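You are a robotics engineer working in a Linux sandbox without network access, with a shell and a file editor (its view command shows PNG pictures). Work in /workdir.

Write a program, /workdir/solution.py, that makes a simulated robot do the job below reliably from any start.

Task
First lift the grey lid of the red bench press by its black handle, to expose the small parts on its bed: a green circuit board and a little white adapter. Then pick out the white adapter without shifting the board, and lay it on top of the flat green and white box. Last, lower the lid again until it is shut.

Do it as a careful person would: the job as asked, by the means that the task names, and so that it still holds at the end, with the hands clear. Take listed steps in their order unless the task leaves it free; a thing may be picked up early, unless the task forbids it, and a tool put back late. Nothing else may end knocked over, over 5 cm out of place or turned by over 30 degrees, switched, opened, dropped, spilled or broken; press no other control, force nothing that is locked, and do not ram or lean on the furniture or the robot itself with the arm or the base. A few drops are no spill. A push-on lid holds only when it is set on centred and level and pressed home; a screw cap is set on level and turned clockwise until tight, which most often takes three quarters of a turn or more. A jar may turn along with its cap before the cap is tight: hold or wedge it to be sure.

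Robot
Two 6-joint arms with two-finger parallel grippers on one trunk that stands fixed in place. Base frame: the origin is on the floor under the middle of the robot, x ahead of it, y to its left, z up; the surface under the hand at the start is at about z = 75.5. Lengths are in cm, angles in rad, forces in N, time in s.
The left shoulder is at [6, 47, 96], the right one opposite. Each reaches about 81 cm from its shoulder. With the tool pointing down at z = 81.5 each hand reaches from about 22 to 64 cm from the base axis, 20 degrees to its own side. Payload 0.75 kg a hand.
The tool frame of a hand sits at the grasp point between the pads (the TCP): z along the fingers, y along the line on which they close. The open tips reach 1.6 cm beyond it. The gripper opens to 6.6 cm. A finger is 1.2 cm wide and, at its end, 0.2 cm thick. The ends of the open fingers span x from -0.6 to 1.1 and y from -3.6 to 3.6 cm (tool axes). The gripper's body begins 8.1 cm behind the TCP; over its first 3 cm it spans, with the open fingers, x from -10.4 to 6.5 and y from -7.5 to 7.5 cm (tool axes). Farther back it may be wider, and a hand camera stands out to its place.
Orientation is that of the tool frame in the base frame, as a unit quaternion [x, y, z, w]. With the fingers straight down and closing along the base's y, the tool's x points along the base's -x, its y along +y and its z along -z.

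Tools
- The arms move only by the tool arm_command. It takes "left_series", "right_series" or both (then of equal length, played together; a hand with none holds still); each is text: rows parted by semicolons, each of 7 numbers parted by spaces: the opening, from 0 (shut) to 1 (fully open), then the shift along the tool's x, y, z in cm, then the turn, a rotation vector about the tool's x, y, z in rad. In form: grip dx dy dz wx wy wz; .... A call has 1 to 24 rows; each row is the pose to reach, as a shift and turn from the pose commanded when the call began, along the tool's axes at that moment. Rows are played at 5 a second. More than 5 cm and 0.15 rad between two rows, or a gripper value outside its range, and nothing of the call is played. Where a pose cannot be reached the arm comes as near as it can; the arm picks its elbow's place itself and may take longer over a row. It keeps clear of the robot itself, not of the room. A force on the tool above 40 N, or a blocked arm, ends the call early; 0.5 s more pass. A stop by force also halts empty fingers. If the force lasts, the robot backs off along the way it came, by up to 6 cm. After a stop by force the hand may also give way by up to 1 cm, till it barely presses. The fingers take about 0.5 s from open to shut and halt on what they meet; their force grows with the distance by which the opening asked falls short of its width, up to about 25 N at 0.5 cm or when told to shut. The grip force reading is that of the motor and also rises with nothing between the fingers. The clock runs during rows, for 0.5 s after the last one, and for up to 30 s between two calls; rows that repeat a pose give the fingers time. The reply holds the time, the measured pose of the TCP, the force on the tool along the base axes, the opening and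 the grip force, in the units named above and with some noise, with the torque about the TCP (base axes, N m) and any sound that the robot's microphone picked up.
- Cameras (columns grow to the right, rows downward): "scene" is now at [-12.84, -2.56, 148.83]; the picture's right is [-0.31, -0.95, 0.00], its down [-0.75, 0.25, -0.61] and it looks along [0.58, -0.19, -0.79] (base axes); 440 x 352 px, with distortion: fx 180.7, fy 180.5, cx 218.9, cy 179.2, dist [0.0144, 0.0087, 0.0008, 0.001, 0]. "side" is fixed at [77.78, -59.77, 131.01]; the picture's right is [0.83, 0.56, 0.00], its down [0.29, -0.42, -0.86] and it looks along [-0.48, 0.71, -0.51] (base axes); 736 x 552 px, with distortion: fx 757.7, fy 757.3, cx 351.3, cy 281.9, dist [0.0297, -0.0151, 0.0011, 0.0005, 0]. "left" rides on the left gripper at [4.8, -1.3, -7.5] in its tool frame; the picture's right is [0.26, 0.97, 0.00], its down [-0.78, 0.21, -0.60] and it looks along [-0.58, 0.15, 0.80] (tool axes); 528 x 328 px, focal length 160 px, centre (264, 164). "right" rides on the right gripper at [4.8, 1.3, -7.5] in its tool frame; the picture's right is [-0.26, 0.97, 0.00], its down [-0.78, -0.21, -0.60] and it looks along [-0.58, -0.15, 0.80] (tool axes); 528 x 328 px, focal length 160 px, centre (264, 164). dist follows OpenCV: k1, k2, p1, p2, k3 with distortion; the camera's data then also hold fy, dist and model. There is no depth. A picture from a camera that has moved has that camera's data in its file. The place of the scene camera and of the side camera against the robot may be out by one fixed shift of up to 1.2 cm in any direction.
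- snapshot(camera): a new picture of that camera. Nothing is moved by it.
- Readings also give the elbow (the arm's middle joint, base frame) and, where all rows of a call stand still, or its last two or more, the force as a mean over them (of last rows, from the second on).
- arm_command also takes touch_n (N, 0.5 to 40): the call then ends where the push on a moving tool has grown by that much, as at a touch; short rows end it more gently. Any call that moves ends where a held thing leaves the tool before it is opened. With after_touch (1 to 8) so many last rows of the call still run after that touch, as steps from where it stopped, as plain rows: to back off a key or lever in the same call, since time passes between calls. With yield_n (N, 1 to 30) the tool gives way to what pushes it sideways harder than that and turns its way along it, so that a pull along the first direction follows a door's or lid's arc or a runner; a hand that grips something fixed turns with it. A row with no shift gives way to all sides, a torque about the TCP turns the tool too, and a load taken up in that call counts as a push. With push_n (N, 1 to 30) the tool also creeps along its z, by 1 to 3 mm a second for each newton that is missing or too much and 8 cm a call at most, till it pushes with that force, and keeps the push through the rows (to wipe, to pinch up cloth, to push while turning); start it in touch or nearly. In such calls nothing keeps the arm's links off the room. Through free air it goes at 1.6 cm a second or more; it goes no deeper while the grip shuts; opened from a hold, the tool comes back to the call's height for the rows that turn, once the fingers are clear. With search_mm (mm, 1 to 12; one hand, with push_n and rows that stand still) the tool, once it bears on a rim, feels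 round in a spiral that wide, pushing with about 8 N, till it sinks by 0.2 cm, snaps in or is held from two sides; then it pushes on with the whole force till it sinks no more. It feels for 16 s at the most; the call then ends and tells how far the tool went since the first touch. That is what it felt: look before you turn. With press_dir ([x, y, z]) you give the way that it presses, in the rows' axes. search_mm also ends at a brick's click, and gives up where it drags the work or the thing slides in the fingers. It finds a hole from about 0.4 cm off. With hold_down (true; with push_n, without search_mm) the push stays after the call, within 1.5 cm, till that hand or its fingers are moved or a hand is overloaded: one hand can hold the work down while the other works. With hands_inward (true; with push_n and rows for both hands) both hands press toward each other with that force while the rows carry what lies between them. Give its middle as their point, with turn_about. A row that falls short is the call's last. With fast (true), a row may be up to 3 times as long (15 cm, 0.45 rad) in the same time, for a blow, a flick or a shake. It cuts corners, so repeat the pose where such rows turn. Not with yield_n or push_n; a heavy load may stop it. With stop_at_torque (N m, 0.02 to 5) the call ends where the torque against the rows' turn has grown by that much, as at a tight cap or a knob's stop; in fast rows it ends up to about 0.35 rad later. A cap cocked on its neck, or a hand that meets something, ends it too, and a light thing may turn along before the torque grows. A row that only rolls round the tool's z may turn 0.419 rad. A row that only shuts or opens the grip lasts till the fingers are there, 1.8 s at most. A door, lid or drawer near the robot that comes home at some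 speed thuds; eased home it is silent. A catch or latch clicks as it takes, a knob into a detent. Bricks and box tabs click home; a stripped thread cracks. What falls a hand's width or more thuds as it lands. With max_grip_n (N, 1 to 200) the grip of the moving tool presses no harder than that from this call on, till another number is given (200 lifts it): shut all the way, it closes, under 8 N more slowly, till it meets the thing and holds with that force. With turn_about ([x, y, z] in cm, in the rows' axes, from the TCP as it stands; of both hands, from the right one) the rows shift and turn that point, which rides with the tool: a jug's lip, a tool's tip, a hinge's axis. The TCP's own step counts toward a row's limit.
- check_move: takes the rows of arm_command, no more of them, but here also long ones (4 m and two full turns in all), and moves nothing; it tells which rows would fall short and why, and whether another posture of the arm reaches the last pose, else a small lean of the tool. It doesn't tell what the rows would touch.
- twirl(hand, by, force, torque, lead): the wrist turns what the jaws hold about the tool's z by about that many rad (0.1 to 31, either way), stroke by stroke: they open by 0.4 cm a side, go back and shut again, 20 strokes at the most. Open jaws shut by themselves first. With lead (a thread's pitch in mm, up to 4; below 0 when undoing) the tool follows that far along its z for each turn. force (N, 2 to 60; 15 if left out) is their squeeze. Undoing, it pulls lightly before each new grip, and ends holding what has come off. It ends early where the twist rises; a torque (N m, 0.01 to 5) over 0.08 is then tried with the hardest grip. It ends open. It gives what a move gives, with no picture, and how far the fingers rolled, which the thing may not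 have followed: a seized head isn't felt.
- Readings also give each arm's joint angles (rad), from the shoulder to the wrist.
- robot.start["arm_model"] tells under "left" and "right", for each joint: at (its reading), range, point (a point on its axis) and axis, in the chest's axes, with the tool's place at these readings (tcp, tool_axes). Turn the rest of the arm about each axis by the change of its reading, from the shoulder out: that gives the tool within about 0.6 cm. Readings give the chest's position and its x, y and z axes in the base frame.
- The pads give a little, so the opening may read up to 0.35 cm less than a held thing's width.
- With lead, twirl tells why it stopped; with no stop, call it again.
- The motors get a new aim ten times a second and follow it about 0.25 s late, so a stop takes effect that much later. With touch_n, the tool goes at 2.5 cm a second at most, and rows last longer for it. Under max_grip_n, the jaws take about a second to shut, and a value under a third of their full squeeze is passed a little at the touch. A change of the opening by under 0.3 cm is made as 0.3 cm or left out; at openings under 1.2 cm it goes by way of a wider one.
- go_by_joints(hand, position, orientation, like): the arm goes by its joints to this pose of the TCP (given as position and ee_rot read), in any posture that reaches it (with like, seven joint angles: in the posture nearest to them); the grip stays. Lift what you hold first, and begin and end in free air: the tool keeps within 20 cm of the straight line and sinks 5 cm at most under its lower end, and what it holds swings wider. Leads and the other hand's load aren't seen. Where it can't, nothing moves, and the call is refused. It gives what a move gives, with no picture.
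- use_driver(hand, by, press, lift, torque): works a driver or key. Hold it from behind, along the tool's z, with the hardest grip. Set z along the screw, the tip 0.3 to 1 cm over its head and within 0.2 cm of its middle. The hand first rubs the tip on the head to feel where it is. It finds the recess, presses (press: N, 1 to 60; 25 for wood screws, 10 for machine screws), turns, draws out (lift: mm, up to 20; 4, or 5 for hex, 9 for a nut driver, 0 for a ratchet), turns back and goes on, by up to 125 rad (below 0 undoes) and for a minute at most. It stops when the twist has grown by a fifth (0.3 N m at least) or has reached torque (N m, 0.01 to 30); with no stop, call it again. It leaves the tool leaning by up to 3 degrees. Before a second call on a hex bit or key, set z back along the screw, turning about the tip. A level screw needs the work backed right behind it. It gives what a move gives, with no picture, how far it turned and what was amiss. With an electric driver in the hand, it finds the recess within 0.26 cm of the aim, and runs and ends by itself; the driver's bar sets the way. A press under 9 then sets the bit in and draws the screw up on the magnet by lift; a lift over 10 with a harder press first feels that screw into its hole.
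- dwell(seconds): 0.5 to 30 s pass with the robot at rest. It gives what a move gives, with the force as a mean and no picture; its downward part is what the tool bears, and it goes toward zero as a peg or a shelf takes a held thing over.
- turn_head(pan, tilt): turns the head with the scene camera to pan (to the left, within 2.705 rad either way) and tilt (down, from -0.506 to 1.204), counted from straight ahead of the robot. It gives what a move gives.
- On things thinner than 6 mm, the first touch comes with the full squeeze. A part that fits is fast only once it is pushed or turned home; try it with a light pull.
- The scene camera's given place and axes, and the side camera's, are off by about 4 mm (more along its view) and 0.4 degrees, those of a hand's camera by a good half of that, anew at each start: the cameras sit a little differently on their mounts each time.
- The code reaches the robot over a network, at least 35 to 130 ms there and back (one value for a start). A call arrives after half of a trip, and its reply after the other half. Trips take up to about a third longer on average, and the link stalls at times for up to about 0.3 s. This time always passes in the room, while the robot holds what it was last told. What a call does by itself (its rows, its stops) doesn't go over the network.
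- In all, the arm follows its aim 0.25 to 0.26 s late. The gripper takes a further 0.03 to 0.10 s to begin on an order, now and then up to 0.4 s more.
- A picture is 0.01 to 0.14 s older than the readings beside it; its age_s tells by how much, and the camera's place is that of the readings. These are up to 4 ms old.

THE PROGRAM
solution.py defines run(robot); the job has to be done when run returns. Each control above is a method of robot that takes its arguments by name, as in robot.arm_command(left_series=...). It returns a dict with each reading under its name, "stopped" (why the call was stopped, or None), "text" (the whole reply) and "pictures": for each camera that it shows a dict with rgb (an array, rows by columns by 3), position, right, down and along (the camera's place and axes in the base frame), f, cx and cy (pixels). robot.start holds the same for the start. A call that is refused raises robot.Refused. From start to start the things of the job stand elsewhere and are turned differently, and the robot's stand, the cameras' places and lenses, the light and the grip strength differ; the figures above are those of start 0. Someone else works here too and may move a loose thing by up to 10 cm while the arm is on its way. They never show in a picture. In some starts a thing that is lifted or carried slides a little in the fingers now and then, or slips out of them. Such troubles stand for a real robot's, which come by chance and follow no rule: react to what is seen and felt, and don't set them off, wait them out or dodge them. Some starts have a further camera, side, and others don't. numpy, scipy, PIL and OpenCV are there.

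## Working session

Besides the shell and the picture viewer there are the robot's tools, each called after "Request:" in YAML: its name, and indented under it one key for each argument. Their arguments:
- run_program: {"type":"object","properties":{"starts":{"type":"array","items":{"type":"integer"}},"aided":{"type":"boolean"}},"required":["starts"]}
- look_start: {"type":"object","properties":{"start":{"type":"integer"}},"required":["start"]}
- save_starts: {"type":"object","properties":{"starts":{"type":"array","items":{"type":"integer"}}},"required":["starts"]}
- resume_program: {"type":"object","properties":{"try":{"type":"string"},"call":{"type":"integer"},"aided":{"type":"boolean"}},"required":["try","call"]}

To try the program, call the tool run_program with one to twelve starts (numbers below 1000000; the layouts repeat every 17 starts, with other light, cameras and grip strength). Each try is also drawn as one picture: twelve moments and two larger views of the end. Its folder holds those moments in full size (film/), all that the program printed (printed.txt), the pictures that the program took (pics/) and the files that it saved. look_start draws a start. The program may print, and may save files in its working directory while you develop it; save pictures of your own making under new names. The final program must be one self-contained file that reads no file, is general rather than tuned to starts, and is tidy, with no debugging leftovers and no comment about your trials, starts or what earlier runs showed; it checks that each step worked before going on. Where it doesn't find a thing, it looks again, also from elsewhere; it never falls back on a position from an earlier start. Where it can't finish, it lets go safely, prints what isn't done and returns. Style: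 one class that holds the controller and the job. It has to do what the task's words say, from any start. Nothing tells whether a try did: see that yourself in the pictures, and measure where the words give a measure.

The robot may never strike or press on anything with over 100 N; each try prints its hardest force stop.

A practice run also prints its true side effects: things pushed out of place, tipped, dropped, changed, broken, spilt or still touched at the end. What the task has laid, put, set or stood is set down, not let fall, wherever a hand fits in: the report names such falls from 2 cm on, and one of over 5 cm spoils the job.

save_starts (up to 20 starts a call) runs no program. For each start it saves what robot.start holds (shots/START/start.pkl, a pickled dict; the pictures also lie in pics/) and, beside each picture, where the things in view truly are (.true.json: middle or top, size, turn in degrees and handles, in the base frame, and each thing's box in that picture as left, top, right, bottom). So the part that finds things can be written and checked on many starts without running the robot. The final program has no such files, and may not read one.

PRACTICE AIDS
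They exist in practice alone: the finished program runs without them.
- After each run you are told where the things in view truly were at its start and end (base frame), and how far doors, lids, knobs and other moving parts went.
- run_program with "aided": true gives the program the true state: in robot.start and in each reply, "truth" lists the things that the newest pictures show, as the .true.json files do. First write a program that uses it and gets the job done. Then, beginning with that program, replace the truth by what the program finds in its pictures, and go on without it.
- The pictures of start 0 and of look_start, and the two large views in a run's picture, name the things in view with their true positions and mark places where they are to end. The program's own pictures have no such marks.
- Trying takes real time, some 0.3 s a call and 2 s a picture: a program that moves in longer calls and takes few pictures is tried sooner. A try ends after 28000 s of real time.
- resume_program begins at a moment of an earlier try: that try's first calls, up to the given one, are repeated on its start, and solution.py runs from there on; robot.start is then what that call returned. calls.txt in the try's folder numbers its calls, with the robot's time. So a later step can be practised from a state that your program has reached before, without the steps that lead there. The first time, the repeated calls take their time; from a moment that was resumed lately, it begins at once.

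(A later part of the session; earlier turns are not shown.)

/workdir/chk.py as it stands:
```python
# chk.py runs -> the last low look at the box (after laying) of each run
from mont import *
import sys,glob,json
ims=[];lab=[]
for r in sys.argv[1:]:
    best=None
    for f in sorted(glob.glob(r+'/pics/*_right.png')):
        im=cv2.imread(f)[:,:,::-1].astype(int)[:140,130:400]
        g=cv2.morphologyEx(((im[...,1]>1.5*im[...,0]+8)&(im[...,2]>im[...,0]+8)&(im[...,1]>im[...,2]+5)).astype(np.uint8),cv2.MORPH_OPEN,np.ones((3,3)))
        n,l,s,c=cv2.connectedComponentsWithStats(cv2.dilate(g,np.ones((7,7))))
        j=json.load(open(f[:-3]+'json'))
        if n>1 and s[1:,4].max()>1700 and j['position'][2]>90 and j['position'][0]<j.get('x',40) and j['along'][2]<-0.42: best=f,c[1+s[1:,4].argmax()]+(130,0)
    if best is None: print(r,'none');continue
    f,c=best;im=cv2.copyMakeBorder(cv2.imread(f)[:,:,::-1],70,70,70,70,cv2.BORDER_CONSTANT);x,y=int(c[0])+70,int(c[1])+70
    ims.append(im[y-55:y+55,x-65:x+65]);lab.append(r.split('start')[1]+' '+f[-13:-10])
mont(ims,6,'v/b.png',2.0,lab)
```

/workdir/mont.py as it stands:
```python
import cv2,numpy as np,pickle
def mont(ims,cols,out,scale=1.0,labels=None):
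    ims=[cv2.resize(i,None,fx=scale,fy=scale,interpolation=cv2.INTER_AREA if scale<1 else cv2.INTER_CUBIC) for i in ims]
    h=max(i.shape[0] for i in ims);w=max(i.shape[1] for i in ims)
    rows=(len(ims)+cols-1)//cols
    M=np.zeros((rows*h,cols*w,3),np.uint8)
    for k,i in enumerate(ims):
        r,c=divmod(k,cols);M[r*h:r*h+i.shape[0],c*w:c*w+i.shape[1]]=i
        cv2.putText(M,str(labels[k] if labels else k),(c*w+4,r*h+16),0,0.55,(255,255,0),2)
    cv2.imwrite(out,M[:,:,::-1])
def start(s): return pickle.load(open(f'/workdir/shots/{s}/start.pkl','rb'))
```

Request:
run_program:
  starts: [200,201,202,203,204,208,213,214,215,216]

```text
start 200: the program ran to its end; ended at 139 s after 110 calls; force stops 0; side effects: none; picture: runs/022_start200/film.png
truly, at the start (base frame, cm): press lid middle [48.9, -8.5, 79.2], turned to -0.7 degrees (shut 0.0, open 110.0); battery box middle [29.7, -18.8, 76.4], turned -90.0 degrees; glue tin middle [47.5, 6.5, 76.9], turned -90.0 degrees; steel screw dish middle [47.7, 15.0, 76.8], turned 90.0 degrees; bonding press middle [48.3, -8.5, 77.7], turned -90.0 degrees; green circuit board middle [48.4, -12.5, 77.6], turned 90.0 degrees; spray head middle [70.1, 9.5, 88.4], turned 128.0 degrees; blue glue brush middle [45.5, 28.1, 76.3], turned 92.0 degrees; tape roll middle [61.2, 9.5, 77.0], turned 90.0 degrees; spray trigger middle [71.5, 7.8, 95.2], turned to -0.0 degrees (shut 0.0, open 22.0); wireless charging pad middle [48.0, -25.0, 77.0], turned -90.0 degrees; small black battery middle [61.7, 15.0, 76.2], turned 82.0 degrees; glass cleaner bottle middle [69.0, 11.0, 85.6], turned 128.0 degrees; test button middle [45.0, -36.0, 77.5], slid to -0.0 (shut 0.0, open 0.2); battery tester middle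 [47.0, -40.0, 78.2], turned -90.0 degrees
truly, at the end (base frame, cm): press lid middle [49.0, -8.5, 79.0], turned to -3.1 degrees (shut 0.0, open 110.0); battery box middle [29.9, -18.8, 76.4], turned -90.0 degrees; green circuit board middle [48.4, -12.5, 77.6], turned 90.0 degrees; bonding press middle [48.3, -8.5, 77.7], turned -90.0 degrees; glue tin middle [47.5, 6.5, 76.9], turned -90.0 degrees; wireless charging pad middle [48.0, -25.0, 77.0], turned -90.0 degrees; steel screw dish middle [47.7, 15.0, 76.8], turned 90.0 degrees; tape roll middle [61.2, 9.5, 77.0], turned 90.0 degrees; test button middle [45.0, -36.0, 77.5], slid to -0.0 (shut 0.0, open 0.2); spray head middle [70.1, 9.5, 88.4], turned 128.0 degrees; spray trigger middle [71.5, 7.8, 95.2], turned to -0.0 degrees (shut 0.0, open 22.0); steel tweezers middle [47.3, 41.0, 76.3], turned 86.0 degrees; tweezer arm middle [47.6, 39.9, 76.3], turned to -0.0 degrees (shut 0.0, open 4.0); glass cleaner bottle middle [69.0, 11.0, 85.6], turned 128.0 degrees; small black battery middle [61.7, 15.0, 76.2], turned 82.0 degrees; battery tester middle [47.0, -40.0, 78.2], turned -90.0 degrees
truly, parts that move: press lid turns from 0 (shut) to 110 (open) degrees: -0.7 at the start, -3.1 to 110 on the way, -3.1 at the end; spray trigger turns from 0 (shut) to 22 (open) degrees: -0 at the start, -0 to -0 on the way, -0 at the end; test button slides from 0 (shut) to 2 (open) mm: -0 at the start, -0 to -0 on the way, -0 at the end; tweezer arm turns from 0 (shut) to 4 (open) degrees: -0 at the start, -0 to -0 on the way, -0 at the end; heat switch turns from -12 (shut) to 12 (open) degrees: -12 at the start, -12 to -12 on the way, -12 at the end
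Done: the adapter lies on the box and the lid is shut.

start 201: the program ran to its end; ended at 154 s after 115 calls; force stops 1, the hardest at 40 N; side effects: none; picture: runs/022_start201/film.png
truly, at the start (base frame, cm): press lid middle [53.9, -8.5, 79.2], turned to -0.7 degrees (shut 0.0, open 110.0); battery box middle [28.3, 0.4, 76.4], turned -127.0 degrees; glue tin middle [52.5, 6.5, 76.9], turned -90.0 degrees; steel screw dish middle [52.7, 15.0, 76.8], turned 90.0 degrees; bonding press middle [53.3, -8.5, 77.7], turned -90.0 degrees; blue glue brush middle [50.5, 28.2, 76.3], turned 92.0 degrees; green circuit board middle [53.4, -12.5, 77.6], turned 90.0 degrees; tape roll middle [66.2, 9.5, 77.0], turned 90.0 degrees; spray head middle [75.1, 9.6, 88.4], turned 128.0 degrees; wireless charging pad middle [53.0, -25.0, 77.0], turned -90.0 degrees; small black battery middle [66.7, 15.0, 76.2], turned 82.0 degrees; test button middle [50.0, -36.0, 77.5], slid to -0.0 (shut 0.0, open 0.2); spray trigger middle [76.5, 7.8, 95.2], turned to -0.0 degrees (shut 0.0, open 22.0); glass cleaner bottle middle [74.0, 11.0, 85.6], turned 128.0 degrees; steel tweezers middle [52.3, 41.0, 76.3], turned 86.0 degrees; tweezer arm middle [52.6, 39.9, 76.3], turned to -0.0 degrees (shut 0.0, open 4.0)
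truly, at the end (base frame, cm): press lid middle [54.0, -8.5, 79.0], turned to -3.1 degrees (shut 0.0, open 110.0); battery box middle [28.4, 0.5, 76.4], turned -127.0 degrees; green circuit board middle [53.4, -12.5, 77.6], turned 90.0 degrees; bonding press middle [53.3, -8.5, 77.7], turned -90.0 degrees; glue tin middle [52.5, 6.5, 76.9], turned -90.0 degrees; wireless charging pad middle [53.0, -25.0, 77.0], turned -90.0 degrees; steel screw dish middle [52.7, 15.0, 76.8], turned 90.0 degrees; tape roll middle [66.2, 9.5, 77.0], turned 90.0 degrees; test button middle [50.0, -36.0, 77.5], slid to -0.0 (shut 0.0, open 0.2); spray head middle [75.1, 9.6, 88.4], turned 128.0 degrees; spray trigger middle [76.5, 7.8, 95.2], turned to -0.0 degrees (shut 0.0, open 22.0); glass cleaner bottle middle [74.0, 11.0, 85.6], turned 128.0 degrees; small black battery middle [66.7, 15.0, 76.2], turned 82.0 degrees; battery tester middle [52.0, -40.0, 78.2], turned -90.0 degrees; steel tweezers middle [52.3, 41.0, 76.3], turned 86.0 degrees; tweezer arm middle [52.6, 39.9, 76.3], turned to -0.0 degrees (shut 0.0, open 4.0)
truly, parts that move: press lid turns from 0 (shut) to 110 (open) degrees: -0.7 at the start, -3.1 to 110 on the way, -3.1 at the end; test button slides from 0 (shut) to 2 (open) mm: -0 at the start, -0 to -0 on the way, -0 at the end; spray trigger turns from 0 (shut) to 22 (open) degrees: -0 at the start, -0 to -0 on the way, -0 at the end; tweezer arm turns from 0 (shut) to 4 (open) degrees: -0 at the start, -0 to -0 on the way, -0 at the end; heat switch turns from -12 (shut) to 12 (open) degrees: -12 at the start, -12 to -12 on the way, -12 at the end
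Done: the adapter lies on the box and the lid is shut.

start 202: the program ran to its end; ended at 144 s after 108 calls; force stops 0; side effects: none; picture: runs/022_start202/film.png
truly, at the start (base frame, cm): press lid middle [48.9, -13.5, 79.2], turned to -0.7 degrees (shut 0.0, open 110.0); battery box middle [34.9, -9.2, 76.4], turned 28.0 degrees; green circuit board middle [48.4, -17.5, 77.6], turned 90.0 degrees; wireless charging pad middle [48.0, -30.0, 77.0], turned -90.0 degrees; bonding press middle [48.3, -13.5, 77.7], turned -90.0 degrees; test button middle [45.0, -41.0, 77.5], slid to -0.0 (shut 0.0, open 0.2); glue tin middle [47.5, 1.5, 76.9], turned -90.0 degrees; steel screw dish middle [47.7, 10.0, 76.8], turned 90.0 degrees; battery tester middle [47.0, -45.0, 78.2], turned -90.0 degrees; blue glue brush middle [45.5, 23.1, 76.3], turned 92.0 degrees; heat switch middle [57.2, -47.6, 79.0], turned to -12.0 degrees (shut -12.0, open 12.0); screen warming plate middle [65.0, -41.0, 79.8], turned -90.0 degrees; spray head middle [70.1, 4.5, 88.4], turned 128.0 degrees; tape roll middle [61.2, 4.5, 77.0], turned 90.0 degrees; spray trigger middle [71.5, 2.8, 95.2], turned to -0.0 degrees (shut 0.0, open 22.0); small black battery middle [61.7, 10.0, 76.2], turned 82.0 degrees
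truly, at the end (base frame, cm): press lid middle [49.0, -13.5, 79.0], turned to -3.1 degrees (shut 0.0, open 110.0); battery box middle [34.8, -8.5, 76.4], turned 27.0 degrees; green circuit board middle [48.4, -17.5, 77.6], turned 90.0 degrees; bonding press middle [48.3, -13.5, 77.7], turned -90.0 degrees; glue tin middle [47.5, 1.5, 76.9], turned -90.0 degrees; wireless charging pad middle [48.0, -30.0, 77.0], turned -90.0 degrees; steel screw dish middle [47.7, 10.0, 76.8], turned 90.0 degrees; tape roll middle [61.2, 4.5, 77.0], turned 90.0 degrees; test button middle [45.0, -41.0, 77.5], slid to -0.0 (shut 0.0, open 0.2); spray head middle [70.1, 4.5, 88.4], turned 128.0 degrees; spray trigger middle [71.5, 2.8, 95.2], turned to -0.0 degrees (shut 0.0, open 22.0); steel tweezers middle [47.3, 36.0, 76.3], turned 86.0 degrees; glass cleaner bottle middle [69.0, 6.0, 85.6], turned 128.0 degrees; battery tester middle [47.0, -45.0, 78.2], turned -90.0 degrees; small black battery middle [61.7, 10.0, 76.2], turned 82.0 degrees; blue glue brush middle [45.5, 23.1, 76.3], turned 92.0 degrees
truly, parts that move: press lid turns from 0 (shut) to 110 (open) degrees: -0.7 at the start, -3.1 to 110 on the way, -3.1 at the end; test button slides from 0 (shut) to 2 (open) mm: -0 at the start, -0 to -0 on the way, -0 at the end; heat switch turns from -12 (shut) to 12 (open) degrees: -12 at the start, -12 to -12 on the way, -12 at the end; spray trigger turns from 0 (shut) to 22 (open) degrees: -0 at the start, -0 to -0 on the way, -0 at the end
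Done: the adapter lies on the box and the lid is shut.

start 203: the program ran to its end; ended at 130 s after 98 calls; force stops 0; side effects: none; picture: runs/022_start203/film.png
truly, at the start (base frame, cm): press lid middle [53.9, -8.5, 79.2], turned to -0.7 degrees (shut 0.0, open 110.0); battery box middle [30.0, -1.8, 76.4], turned 117.0 degrees; glue tin middle [52.5, 6.5, 76.9], turned -90.0 degrees; steel screw dish middle [52.7, 15.0, 76.8], turned 90.0 degrees; blue glue brush middle [50.5, 28.2, 76.3], turned 92.0 degrees; bonding press middle [53.3, -8.5, 77.7], turned -90.0 degrees; wireless charging pad middle [53.0, -25.0, 77.0], turned -90.0 degrees; test button middle [50.0, -36.0, 77.5], slid to -0.0 (shut 0.0, open 0.2); green circuit board middle [53.4, -12.5, 77.6], turned 90.0 degrees; battery tester middle [52.0, -40.0, 78.2], turned -90.0 degrees; tape roll middle [66.2, 9.5, 77.0], turned 90.0 degrees; small black battery middle [66.7, 15.0, 76.2], turned 82.0 degrees; spray head middle [75.1, 9.6, 88.4], turned 128.0 degrees; spray trigger middle [76.5, 7.8, 95.2], turned to -0.0 degrees (shut 0.0, open 22.0); glass cleaner bottle middle [74.0, 11.0, 85.6], turned 128.0 degrees; heat switch middle [62.2, -42.6, 79.0], turned to -12.0 degrees (shut -12.0, open 12.0)
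truly, at the end (base frame, cm): press lid middle [54.0, -8.5, 79.0], turned to -3.1 degrees (shut 0.0, open 110.0); battery box middle [30.0, -1.8, 76.4], turned 117.0 degrees; green circuit board middle [53.4, -12.5, 77.6], turned 90.0 degrees; bonding press middle [53.3, -8.5, 77.7], turned -90.0 degrees; glue tin middle [52.5, 6.5, 76.9], turned -90.0 degrees; wireless charging pad middle [53.0, -25.0, 77.0], turned -90.0 degrees; steel screw dish middle [52.7, 15.0, 76.8], turned 90.0 degrees; tape roll middle [66.2, 9.5, 77.0], turned 90.0 degrees; test button middle [50.0, -36.0, 77.5], slid to -0.0 (shut 0.0, open 0.2); spray head middle [75.1, 9.6, 88.4], turned 128.0 degrees; spray trigger middle [76.5, 7.8, 95.2], turned to -0.0 degrees (shut 0.0, open 22.0); glass cleaner bottle middle [74.0, 11.0, 85.6], turned 128.0 degrees; small black battery middle [66.7, 15.0, 76.2], turned 82.0 degrees; battery tester middle [52.0, -40.0, 78.2], turned -90.0 degrees; blue glue brush middle [50.5, 28.2, 76.3], turned 92.0 degrees; screen warming plate middle [70.0, -36.0, 79.8], turned -90.0 degrees
truly, parts that move: press lid turns from 0 (shut) to 110 (open) degrees: -0.7 at the start, -3.1 to 110 on the way, -3.1 at the end; test button slides from 0 (shut) to 2 (open) mm: -0 at the start, -0 to -0 on the way, -0 at the end; spray trigger turns from 0 (shut) to 22 (open) degrees: -0 at the start, -0 to -0 on the way, -0 at the end; heat switch turns from -12 (shut) to 12 (open) degrees: -12 at the start, -12 to -12 on the way, -12 at the end
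Done: the adapter lies on the box and the lid is shut.

start 204: the program ran to its end; ended at 160 s after 118 calls; force stops 0; side effects: none; picture: runs/022_start204/film.png
truly, at the start (base frame, cm): press lid middle [53.9, -13.5, 79.2], turned to -0.7 degrees (shut 0.0, open 110.0); battery box middle [32.4, -7.3, 76.4], turned -84.0 degrees; green circuit board middle [53.4, -17.5, 77.6], turned 90.0 degrees; wireless charging pad middle [53.0, -30.0, 77.0], turned -90.0 degrees; bonding press middle [53.3, -13.5, 77.7], turned -90.0 degrees; test button middle [50.0, -41.0, 77.5], slid to -0.0 (shut 0.0, open 0.2); glue tin middle [52.5, 1.5, 76.9], turned -90.0 degrees; steel screw dish middle [52.7, 10.0, 76.8], turned 90.0 degrees; battery tester middle [52.0, -45.0, 78.2], turned -90.0 degrees; blue glue brush middle [50.5, 23.2, 76.3], turned 92.0 degrees
truly, at the end (base frame, cm): press lid middle [54.0, -13.5, 79.0], turned to -3.1 degrees (shut 0.0, open 110.0); battery box middle [32.4, -7.0, 76.4], turned -84.0 degrees; green circuit board middle [53.4, -17.5, 77.6], turned 90.0 degrees; bonding press middle [53.3, -13.5, 77.7], turned -90.0 degrees; glue tin middle [52.5, 1.5, 76.9], turned -90.0 degrees; wireless charging pad middle [53.0, -30.0, 77.0], turned -90.0 degrees; steel screw dish middle [52.7, 10.0, 76.8], turned 90.0 degrees; tape roll middle [66.2, 4.5, 77.0], turned 90.0 degrees; test button middle [50.0, -41.0, 77.5], slid to -0.0 (shut 0.0, open 0.2); spray head middle [75.1, 4.6, 88.4], turned 128.0 degrees; spray trigger middle [76.5, 2.8, 95.2], turned to -0.0 degrees (shut 0.0, open 22.0); glass cleaner bottle middle [74.0, 6.0, 85.6], turned 128.0 degrees; battery tester middle [52.0, -45.0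, 78.2], turned -90.0 degrees; small black battery middle [66.7, 10.0, 76.2], turned 82.0 degrees; steel tweezers middle [52.3, 36.0, 76.3], turned 86.0 degrees; tweezer arm middle [52.6, 34.9, 76.3], turned to -0.0 degrees (shut 0.0, open 4.0)
truly, parts that move: press lid turns from 0 (shut) to 110 (open) degrees: -0.7 at the start, -3.1 to 110 on the way, -3.1 at the end; test button slides from 0 (shut) to 2 (open) mm: -0 at the start, -0 to -0 on the way, -0 at the end; tweezer arm turns from 0 (shut) to 4 (open) degrees: -0 at the start, -0 to -0 on the way, -0 at the end; spray trigger turns from 0 (shut) to 22 (open) degrees: -0 at the start, -0 to -0 on the way, -0 at the end; heat switch turns from -12 (shut) to 12 (open) degrees: -12 at the start, -12 to -12 on the way, -12 at the end
Done: the adapter lies on the box and the lid is shut.

start 208: the program ran to its end; ended at 176 s after 130 calls; force stops 4, the hardest at 40 N; side effects: none; picture: runs/022_start208/film.png
truly, at the start (base frame, cm): press lid middle [58.9, -13.5, 79.2], turned to -0.7 degrees (shut 0.0, open 110.0); battery box middle [37.3, 0.0, 76.4], turned 156.0 degrees; glue tin middle [57.5, 1.5, 76.9], turned -90.0 degrees; steel screw dish middle [57.7, 10.0, 76.8], turned 90.0 degrees; blue glue brush middle [55.5, 23.2, 76.3], turned 92.0 degrees; green circuit board middle [58.4, -17.5, 77.6], turned 90.0 degrees; wireless charging pad middle [58.0, -30.0, 77.0], turned -90.0 degrees; test button middle [55.0, -41.0, 77.5], slid to -0.0 (shut 0.0, open 0.2); bonding press middle [58.3, -13.5, 77.7], turned -90.0 degrees; battery tester middle [57.0, -45.0, 78.2], turned -90.0 degrees
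truly, at the end (base frame, cm): press lid middle [59.0, -13.5, 79.0], turned to -3.1 degrees (shut 0.0, open 110.0); battery box middle [37.0, 0.4, 76.4], turned 155.0 degrees; green circuit board middle [58.4, -17.5, 77.6], turned 90.0 degrees; bonding press middle [58.3, -13.5, 77.7], turned -90.0 degrees; glue tin middle [57.5, 1.5, 76.9], turned -90.0 degrees; wireless charging pad middle [58.0, -30.0, 77.0], turned -90.0 degrees; steel screw dish middle [57.7, 10.0, 76.8], turned 90.0 degrees; tape roll middle [71.2, 4.5, 77.0], turned 90.0 degrees; test button middle [55.0, -41.0, 77.5], slid to -0.0 (shut 0.0, open 0.2); spray head middle [80.1, 4.6, 88.4], turned 128.0 degrees; spray trigger middle [81.5, 2.8, 95.2], turned to -0.0 degrees (shut 0.0, open 22.0); glass cleaner bottle middle [79.0, 6.0, 85.6], turned 128.0 degrees; small black battery middle [71.7, 10.0, 76.2], turned 82.0 degrees; battery tester middle [57.0, -45.0, 78.2], turned -90.0 degrees; screen warming plate middle [75.0, -41.0, 79.8], turned -90.0 degrees; flat brown carton middle [85.9, -9.9, 75.7], turned 90.0 degrees
truly, parts that move: press lid turns from 0 (shut) to 110 (open) degrees: -0.7 at the start, -3.1 to 110 on the way, -3.1 at the end; test button slides from 0 (shut) to 2 (open) mm: -0 at the start, -0 to -0 on the way, -0 at the end; spray trigger turns from 0 (shut) to 22 (open) degrees: -0 at the start, -0 to -0 on the way, -0 at the end; heat switch turns from -12 (shut) to 12 (open) degrees: -12 at the start, -12 to -12 on the way, -12 at the end
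Done: the adapter lies on the box and the lid is shut.

start 213: the program ran to its end; ended at 150 s after 111 calls; force stops 1, the hardest at 40 N; side effects: none; picture: runs/022_start213/film.png
truly, at the start (base frame, cm): press lid middle [48.9, -3.5, 79.2], turned to -0.7 degrees (shut 0.0, open 110.0); battery box middle [25.0, 9.7, 76.4], turned 4.0 degrees; glue tin middle [47.5, 11.5, 76.9], turned -90.0 degrees; steel screw dish middle [47.7, 20.0, 76.8], turned 90.0 degrees; bonding press middle [48.3, -3.5, 77.7], turned -90.0 degrees; blue glue brush middle [45.5, 33.1, 76.3], turned 92.0 degrees; green circuit board middle [48.4, -7.5, 77.6], turned 90.0 degrees; tape roll middle [61.2, 14.5, 77.0], turned 90.0 degrees; spray head middle [70.1, 14.5, 88.4], turned 128.0 degrees; wireless charging pad middle [48.0, -20.0, 77.0], turned -90.0 degrees; small black battery middle [61.7, 20.0, 76.2], turned 82.0 degrees; spray trigger middle [71.5, 12.8, 95.2], turned to -0.0 degrees (shut 0.0, open 22.0); glass cleaner bottle middle [69.0, 16.0, 85.6], turned 128.0 degrees; test button middle [45.0, -31.0, 77.5], slid to -0.0 (shut 0.0, open 0.2); steel tweezers middle [47.3, 46.0, 76.3], turned 86.0 degrees; battery tester middle [47.0, -35.0, 78.2], turned -90.0 degrees
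truly, at the end (base frame, cm): press lid middle [49.0, -3.5, 79.0], turned to -3.1 degrees (shut 0.0, open 110.0); battery box middle [25.0, 9.9, 76.4], turned 4.0 degrees; green circuit board middle [48.4, -7.5, 77.6], turned 90.0 degrees; bonding press middle [48.3, -3.5, 77.7], turned -90.0 degrees; glue tin middle [47.5, 11.5, 76.9], turned -90.0 degrees; wireless charging pad middle [48.0, -20.0, 77.0], turned -90.0 degrees; steel screw dish middle [47.7, 20.0, 76.8], turned 90.0 degrees; tape roll middle [61.2, 14.5, 77.0], turned 90.0 degrees; test button middle [45.0, -31.0, 77.5], slid to -0.0 (shut 0.0, open 0.2); spray head middle [70.1, 14.5, 88.4], turned 128.0 degrees; steel tweezers middle [47.3, 46.0, 76.3], turned 86.0 degrees; blue glue brush middle [45.5, 33.1, 76.3], turned 92.0 degrees; spray trigger middle [71.5, 12.8, 95.2], turned to -0.0 degrees (shut 0.0, open 22.0); glass cleaner bottle middle [69.0, 16.0, 85.6], turned 128.0 degrees; battery tester middle [47.0, -35.0, 78.2], turned -90.0 degrees; small black battery middle [61.7, 20.0, 76.2], turned 82.0 degrees
truly, parts that move: press lid turns from 0 (shut) to 110 (open) degrees: -0.7 at the start, -3.1 to 110 on the way, -3.1 at the end; spray trigger turns from 0 (shut) to 22 (open) degrees: -0 at the start, -0 to -0 on the way, -0 at the end; test button slides from 0 (shut) to 2 (open) mm: -0 at the start, -0 to -0 on the way, -0 at the end; heat switch turns from -12 (shut) to 12 (open) degrees: -12 at the start, -12 to -12 on the way, -12 at the end
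Done: the adapter lies on the box and the lid is shut.

start 214: the program ran to its end; ended at 142 s after 100 calls; force stops 0; side effects: none; picture: runs/022_start214/film.png
truly, at the start (base frame, cm): press lid middle [53.9, -8.5, 79.2], turned to -0.7 degrees (shut 0.0, open 110.0); battery box middle [33.0, -7.7, 76.4], turned 178.0 degrees; test button middle [50.0, -36.0, 77.5], slid to -0.0 (shut 0.0, open 0.2); wireless charging pad middle [53.0, -25.0, 77.0], turned -90.0 degrees; steel screw dish middle [52.7, 15.0, 76.8], turned 90.0 degrees; glue tin middle [52.5, 6.5, 76.9], turned -90.0 degrees; battery tester middle [52.0, -40.0, 78.2], turned -90.0 degrees; green circuit board middle [53.4, -12.5, 77.6], turned 90.0 degrees; blue glue brush middle [50.5, 28.1, 76.3], turned 92.0 degrees; bonding press middle [53.3, -8.5, 77.7], turned -90.0 degrees; heat switch middle [62.2, -42.6, 79.0], turned to -12.0 degrees (shut -12.0, open 12.0); blue circuit board middle [48.5, -53.0, 75.6], turned -84.0 degrees; screen warming plate middle [70.0, -36.0, 79.8], turned -90.0 degrees; spray head middle [75.1, 9.5, 88.4], turned 128.0 degrees; tape roll middle [66.2, 9.5, 77.0], turned 90.0 degrees; small black battery middle [66.7, 15.0, 76.2], turned 82.0 degrees
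truly, at the end (base frame, cm): press lid middle [53.9, -8.5, 79.0], turned to -3.1 degrees (shut 0.0, open 110.0); battery box middle [33.1, -7.6, 76.4], turned 178.0 degrees; green circuit board middle [53.3, -12.5, 77.6], turned 90.0 degrees; bonding press middle [53.3, -8.5, 77.7], turned -90.0 degrees; glue tin middle [52.5, 6.5, 76.9], turned -90.0 degrees; wireless charging pad middle [53.0, -25.0, 77.0], turned -90.0 degrees; steel screw dish middle [52.7, 15.0, 76.8], turned 90.0 degrees; tape roll middle [66.2, 9.5, 77.0], turned 90.0 degrees; test button middle [50.0, -36.0, 77.5], slid to -0.0 (shut 0.0, open 0.2); spray head middle [75.1, 9.5, 88.4], turned 128.0 degrees; spray trigger middle [76.5, 7.8, 95.2], turned to -0.0 degrees (shut 0.0, open 22.0); glass cleaner bottle middle [74.0, 11.0, 85.6], turned 128.0 degrees; battery tester middle [52.0, -40.0, 78.2], turned -90.0 degrees; small black battery middle [66.7, 15.0, 76.2], turned 82.0 degrees; steel tweezers middle [52.3, 41.0, 76.3], turned 86.0 degrees; tweezer arm middle [52.6, 39.9, 76.3], turned to -0.0 degrees (shut 0.0, open 4.0)
truly, parts that move: press lid turns from 0 (shut) to 110 (open) degrees: -0.7 at the start, -3.1 to 110 on the way, -3.1 at the end; test button slides from 0 (shut) to 2 (open) mm: -0 at the start, -0 to -0 on the way, -0 at the end; heat switch turns from -12 (shut) to 12 (open) degrees: -12 at the start, -12 to -12 on the way, -12 at the end; tweezer arm turns from 0 (shut) to 4 (open) degrees: -0 at the start, -0 to -0 on the way, -0 at the end; spray trigger turns from 0 (shut) to 22 (open) degrees: -0 at the start, -0 to -0 on the way, -0 at the end
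Done: the adapter lies on the box and the lid is shut.

start 215: the program ran to its end; ended at 149 s after 112 calls; force stops 0; side effects: none; picture: runs/022_start215/film.png
truly, at the start (base frame, cm): press lid middle [53.9, -8.5, 79.2], turned to -0.7 degrees (shut 0.0, open 110.0); battery box middle [28.3, -8.2, 76.4], turned -14.0 degrees; glue tin middle [52.5, 6.5, 76.9], turned -90.0 degrees; wireless charging pad middle [53.0, -25.0, 77.0], turned -90.0 degrees; green circuit board middle [53.4, -12.5, 77.6], turned 90.0 degrees; steel screw dish middle [52.7, 15.0, 76.8], turned 90.0 degrees; test button middle [50.0, -36.0, 77.5], slid to -0.0 (shut 0.0, open 0.2); bonding press middle [53.3, -8.5, 77.7], turned -90.0 degrees; battery tester middle [52.0, -40.0, 78.2], turned -90.0 degrees; blue glue brush middle [50.5, 28.2, 76.3], turned 92.0 degrees
truly, at the end (base frame, cm): press lid middle [54.0, -8.5, 79.0], turned to -3.1 degrees (shut 0.0, open 110.0); battery box middle [28.3, -7.9, 76.4], turned -14.0 degrees; green circuit board middle [53.4, -12.5, 77.6], turned 90.0 degrees; bonding press middle [53.3, -8.5, 77.7], turned -90.0 degrees; glue tin middle [52.5, 6.5, 76.9], turned -90.0 degrees; wireless charging pad middle [53.0, -25.0, 77.0], turned -90.0 degrees; steel screw dish middle [52.7, 15.0, 76.8], turned 90.0 degrees; tape roll middle [66.2, 9.5, 77.0], turned 90.0 degrees; test button middle [50.0, -36.0, 77.5], slid to -0.0 (shut 0.0, open 0.2); spray head middle [75.1, 9.6, 88.4], turned 128.0 degrees; spray trigger middle [76.5, 7.8, 95.2], turned to -0.0 degrees (shut 0.0, open 22.0); glass cleaner bottle middle [74.0, 11.0, 85.6], turned 128.0 degrees; small black battery middle [66.7, 15.0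, 76.2], turned 82.0 degrees; battery tester middle [52.0, -40.0, 78.2], turned -90.0 degrees; steel tweezers middle [52.3, 41.0, 76.3], turned 86.0 degrees; blue glue brush middle [50.5, 28.2, 76.3], turned 92.0 degrees
truly, parts that move: press lid turns from 0 (shut) to 110 (open) degrees: -0.7 at the start, -3.1 to 110 on the way, -3.1 at the end; test button slides from 0 (shut) to 2 (open) mm: -0 at the start, -0 to -0 on the way, -0 at the end; spray trigger turns from 0 (shut) to 22 (open) degrees: -0 at the start, -0 to -0 on the way, -0 at the end; heat switch turns from -12 (shut) to 12 (open) degrees: -12 at the start, -12 to -12 on the way, -12 at the end
Done: the adapter lies on the box and the lid is shut.

start 216: the program ran to its end; ended at 146 s after 106 calls; force stops 0; side effects: none; picture: runs/022_start216/film.png
truly, at the start (base frame, cm): press lid middle [48.9, -13.5, 79.2], turned to -0.7 degrees (shut 0.0, open 110.0); battery box middle [26.6, -24.6, 76.4], turned -80.0 degrees; glue tin middle [47.5, 1.5, 76.9], turned -90.0 degrees; steel screw dish middle [47.7, 10.0, 76.8], turned 90.0 degrees; blue glue brush middle [45.5, 23.1, 76.3], turned 92.0 degrees; bonding press middle [48.3, -13.5, 77.7], turned -90.0 degrees; green circuit board middle [48.4, -17.5, 77.6], turned 90.0 degrees; tape roll middle [61.2, 4.5, 77.0], turned 90.0 degrees; spray head middle [70.1, 4.5, 88.4], turned 128.0 degrees; small black battery middle [61.7, 10.0, 76.2], turned 82.0 degrees; wireless charging pad middle [48.0, -30.0, 77.0], turned -90.0 degrees; spray trigger middle [71.5, 2.8, 95.2], turned to -0.0 degrees (shut 0.0, open 22.0); test button middle [45.0, -41.0, 77.5], slid to -0.0 (shut 0.0, open 0.2); glass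 cleaner bottle middle [69.0, 6.0, 85.6], turned 128.0 degrees; steel tweezers middle [47.3, 36.0, 76.3], turned 86.0 degrees; tweezer arm middle [47.6, 34.9, 76.3], turned to -0.0 degrees (shut 0.0, open 4.0)
truly, at the end (base frame, cm): press lid middle [49.0, -13.5, 79.0], turned to -3.1 degrees (shut 0.0, open 110.0); battery box middle [26.6, -24.6, 76.4], turned -79.0 degrees; green circuit board middle [48.4, -17.5, 77.6], turned 90.0 degrees; bonding press middle [48.3, -13.5, 77.7], turned -90.0 degrees; glue tin middle [47.5, 1.5, 76.9], turned -90.0 degrees; wireless charging pad middle [48.0, -30.0, 77.0], turned -90.0 degrees; steel screw dish middle [47.7, 10.0, 76.8], turned 90.0 degrees; test button middle [45.0, -41.0, 77.5], slid to -0.0 (shut 0.0, open 0.2); tape roll middle [61.2, 4.5, 77.0], turned 90.0 degrees; spray head middle [70.1, 4.5, 88.4], turned 128.0 degrees; spray trigger middle [71.5, 2.8, 95.2], turned to -0.0 degrees (shut 0.0, open 22.0); steel tweezers middle [47.3, 36.0, 76.3], turned 86.0 degrees; tweezer arm middle [47.6, 34.9, 76.3], turned to -0.0 degrees (shut 0.0, open 4.0); glass cleaner bottle middle [69.0, 6.0, 85.6], turned 128.0 degrees; battery tester middle [47.0, -45.0, 78.2], turned -90.0 degrees; small black battery middle [61.7, 10.0, 76.2], turned 82.0 degrees
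truly, parts that move: press lid turns from 0 (shut) to 110 (open) degrees: -0.7 at the start, -3.1 to 110 on the way, -3.1 at the end; spray trigger turns from 0 (shut) to 22 (open) degrees: -0 at the start, -0 to -0 on the way, -0 at the end; test button slides from 0 (shut) to 2 (open) mm: -0 at the start, -0 to -0 on the way, -0 at the end; tweezer arm turns from 0 (shut) to 4 (open) degrees: -0 at the start, -0 to -0 on the way, -0 at the end; heat switch turns from -12 (shut) to 12 (open) degrees: -12 at the start, -12 to -12 on the way, -12 at the end
Done: the adapter lies on the box and the lid is shut.
```

```bash
cd /workdir; python chk.py runs/022_*; ls runs/022_start204/film; head -5 runs/022_start204/calls.txt | cut -c1-250; for r in runs/022_*; do echo $r $(ls $r/pics/*.png | wc -l) $(grep -c thud $r/calls.txt); done
```

```text
00_0s.png
01_15s.png
02_33s.png
03_45s.png
04_58s.png
05_74s.png
06_86s.png
07_98s.png
08_110s.png
09_126s.png
10_152s.png
11_160s.png
1 7.0 s arm_command
2 8.6 s arm_command
3 8.8 s snapshot
4 9.9 s arm_command
5 10.1 s snapshot
runs/022_start200 25 0
runs/022_start201 27 0
runs/022_start202 25 0
runs/022_start203 25 0
runs/022_start204 28 0
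runs/022_start208 28 0
runs/022_start213 26 0
runs/022_start214 26 0
runs/022_start215 26 0
runs/022_start216 25 0
```

View /workdir/v/b.png

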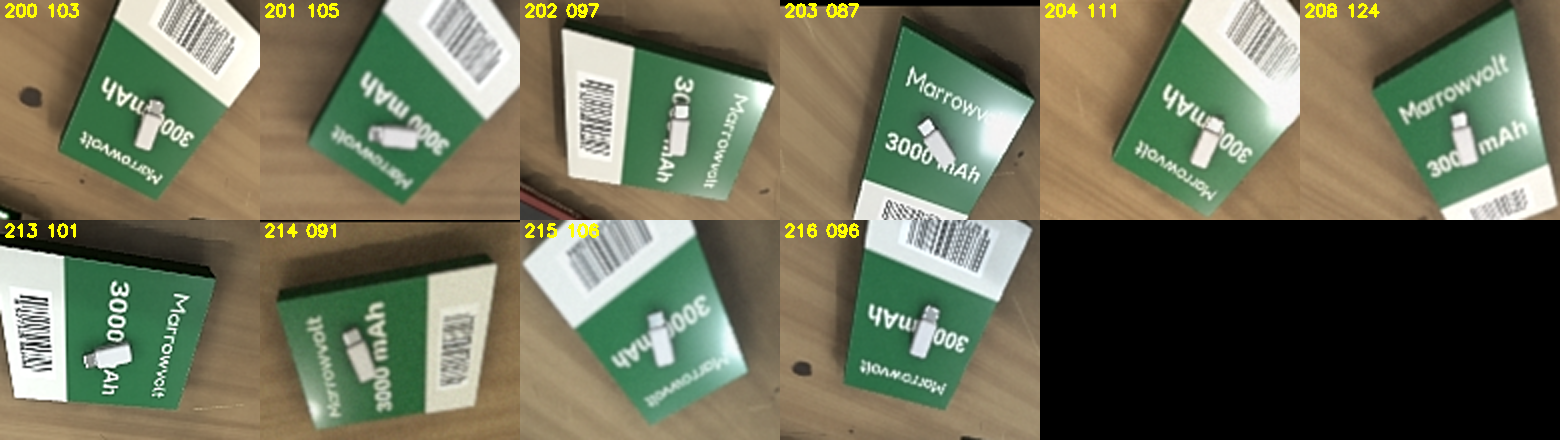

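View /workdir/runs/022_start204/film.png

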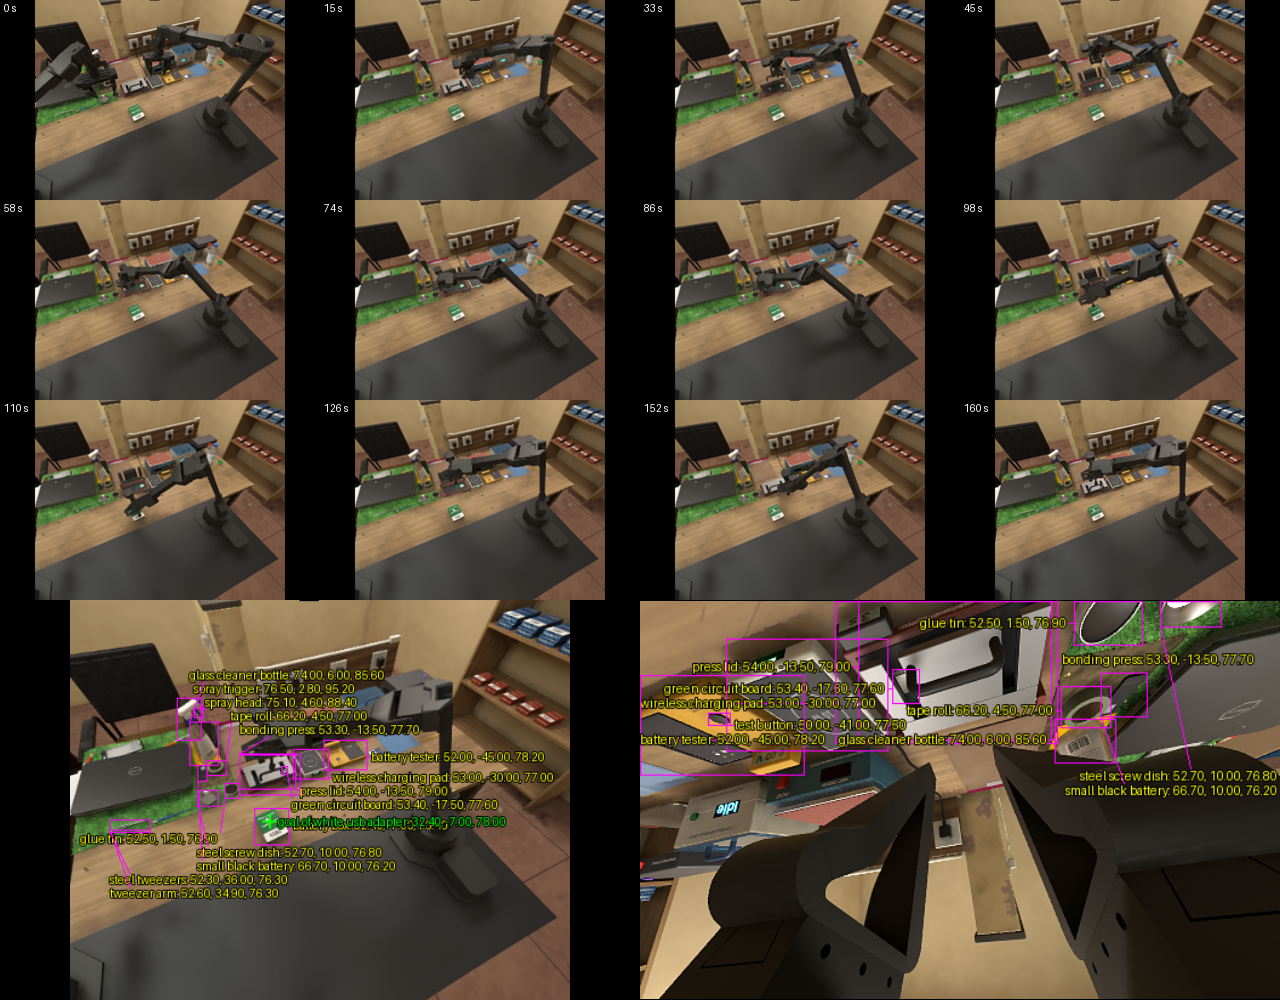

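```bash
cd /workdir && cp solution.py /tmp/sol_check.py && cmp job.py job_v5.py; diff job.py solution.py | head -20; wc -l solution.py; python -m py_compile solution.py && echo ok; grep -nE "open\(|pickle|truth|imwrite|\.save\(|np\.load" solution.py; grep -nE "^(class|def|import|from) " solution.py; ls runs | tail -3
```

```text
537d536
<         self.last_fit = fit  # dev
659d657
<         self.last_score = score  # dev
677d674
<             self.last_score = score  # dev
729d725
<         self.last_found = found  # dev
954d949
<             self.note_stage(aim, deeper)  # dev
969d963
<     def note_stage(self, *a): pass  # dev
1120d1113
<             self.last_heights = heights  # dev
1215 solution.py
ok
9:from contextlib import suppress
10:from itertools import product
11:from types import SimpleNamespace
13:import cv2
14:import numpy as np
15:from scipy.spatial.transform import Rotation
21:def unit(v):
25:def wrap(angle, period):
29:def turn(vector):
33:def turn_of(matrix):
37:def chain(a, b):
41:def inverse(a):
45:def shifted(pose, by):
49:def offset(pose, origin):
53:class PressJob:
1214:def run(robot):
022_start214
022_start215
022_start216
```

```bash
cd /workdir && grep -nE "#" solution.py | head -80; d=$(ls -d runs/022* | head -20); echo $d; for r in $d; do echo "== $r"; cat $r/printed.txt 2>/dev/null | head -10; done
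```

```text
56:    # The press, as boxes (low corner, high corner, material) and the middle line of its bow handle.
79:    # The loose things (length, width, height), the desk's height and the front edge of the robot's deck.
84:    # Pinching the adapter across or end to end: its width, the span it may take up, and the play on each side.
87:    # The fingers in the tool frame, y counted outwards from the pad: a hull, and the outlines of the tips.
108:    # ---------------------------------------------------------------- kinematics
164:    # ---------------------------------------------------------------- how far the readings are off
203:    # ---------------------------------------------------------------- moving
323:    # ---------------------------------------------------------------- cameras
377:    # ---------------------------------------------------------------- fitting edges
442:    # ---------------------------------------------------------------- seeing the press
609:    # ---------------------------------------------------------------- seeing the box and the adapter
732:    # ---------------------------------------------------------------- poses of the hand
822:    # ---------------------------------------------------------------- the job: finding the press
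864:    # ---------------------------------------------------------------- the job: the lid
997:    # ---------------------------------------------------------------- the job: the adapter
runs/022_start200 runs/022_start201 runs/022_start202 runs/022_start203 runs/022_start204 runs/022_start208 runs/022_start213 runs/022_start214 runs/022_start215 runs/022_start216
== runs/022_start200
Done: the adapter lies on the box and the lid is shut.
== runs/022_start201
Done: the adapter lies on the box and the lid is shut.
== runs/022_start202
Done: the adapter lies on the box and the lid is shut.
== runs/022_start203
Done: the adapter lies on the box and the lid is shut.
== runs/022_start204
Done: the adapter lies on the box and the lid is shut.
== runs/022_start208
Done: the adapter lies on the box and the lid is shut.
== runs/022_start213
Done: the adapter lies on the box and the lid is shut.
== runs/022_start214
Done: the adapter lies on the box and the lid is shut.
== runs/022_start215
Done: the adapter lies on the box and the lid is shut.
== runs/022_start216
Done: the adapter lies on the box and the lid is shut.
```

```bash
cd /workdir && ls runs/022_start204 runs/022_start208; for s in 200 201 202 203 204 208 213 214 215 216; do echo "== $s"; grep -iE "stop|force|thud" runs/022_start$s/calls.txt | cut -c1-220 | head -8; done; echo; cut -c1-150 runs/022_start204/calls.txt | head -150
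```

```text
runs/022_start204:
calls.txt
film
film.png
pics
printed.txt
solution.py

runs/022_start208:
calls.txt
film
film.png
pics
printed.txt
solution.py
== 200
== 201
== 202
== 203
== 204
== 208
== 213
== 214
== 215
== 216

1 7.0 s arm_command
2 8.6 s arm_command
3 8.8 s snapshot
4 9.9 s arm_command
5 10.1 s snapshot
6 14.8 s arm_command
7 14.9 s snapshot
8 16.6 s arm_command
9 17.7 s arm_command
10 17.8 s snapshot
11 19.3 s arm_command
12 20.4 s arm_command
13 21.4 s arm_command
14 22.4 s arm_command
15 23.7 s arm_command
16 26.7 s arm_command
17 27.7 s arm_command
18 28.8 s arm_command
19 29.8 s arm_command
20 31.1 s arm_command
21 31.2 s snapshot
22 32.8 s arm_command
23 34.1 s arm_command
24 34.2 s snapshot
25 35.8 s arm_command
26 37.1 s arm_command
27 37.3 s snapshot
28 39.9 s arm_command
29 40.0 s snapshot
30 41.8 s arm_command
31 43.7 s arm_command
32 45.1 s arm_command
33 46.0 s arm_command
34 49.6 s arm_command
35 49.8 s snapshot
36 52.4 s arm_command
37 52.5 s snapshot
38 55.9 s arm_command
39 56.0 s snapshot
40 57.7 s arm_command
41 58.7 s arm_command
42 59.7 s arm_command
43 60.8 s arm_command
44 60.9 s snapshot
45 62.9 s arm_command
46 64.7 s arm_command
47 66.4 s arm_command
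48 67.2 s arm_command
49 68.4 s arm_command
50 68.6 s snapshot
51 72.3 s arm_command
52 72.4 s snapshot
53 74.2 s arm_command
54 75.2 s arm_command
55 76.3 s arm_command
56 77.3 s arm_command
57 77.5 s snapshot
58 79.1 s arm_command
59 80.1 s arm_command
60 81.2 s arm_command
61 82.2 s arm_command
62 83.2 s arm_command
63 84.5 s arm_command
64 85.5 s arm_command
65 86.5 s arm_command
66 87.6 s arm_command
67 88.6 s arm_command
68 90.8 s arm_command
69 92.3 s arm_command
70 92.4 s snapshot
71 95.9 s arm_command
72 98.2 s arm_command
73 100.4 s arm_command
74 100.5 s snapshot
75 102.2 s arm_command
76 103.2 s arm_command
77 104.2 s arm_command
78 105.3 s arm_command
79 106.3 s arm_command
80 107.4 s arm_command
81 108.4 s arm_command
82 109.4 s arm_command
83 110.5 s arm_command
84 111.5 s arm_command
85 112.5 s arm_command
86 113.9 s arm_command
87 115.6 s arm_command
88 117.2 s arm_command
89 118.9 s arm_command
90 119.9 s arm_command
91 121.8 s arm_command
92 121.9 s snapshot
93 125.9 s arm_command
94 126.0 s snapshot
95 129.3 s arm_command
96 129.5 s snapshot
97 131.1 s arm_command
98 132.1 s arm_command
99 133.1 s arm_command
100 134.2 s arm_command
101 134.3 s snapshot
102 135.9 s arm_command
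103 137.0 s arm_command
104 138.0 s arm_command
105 139.4 s arm_command
106 141.7 s arm_command
107 141.9 s snapshot
108 144.1 s arm_command
109 144.2 s snapshot
110 146.6 s arm_command
111 151.8 s arm_command
112 153.1 s arm_command
113 154.7 s arm_command
114 156.4 s arm_command
115 157.8 s arm_command
116 158.7 s arm_command
117 160.1 s arm_command
118 160.2 s snapshot
```

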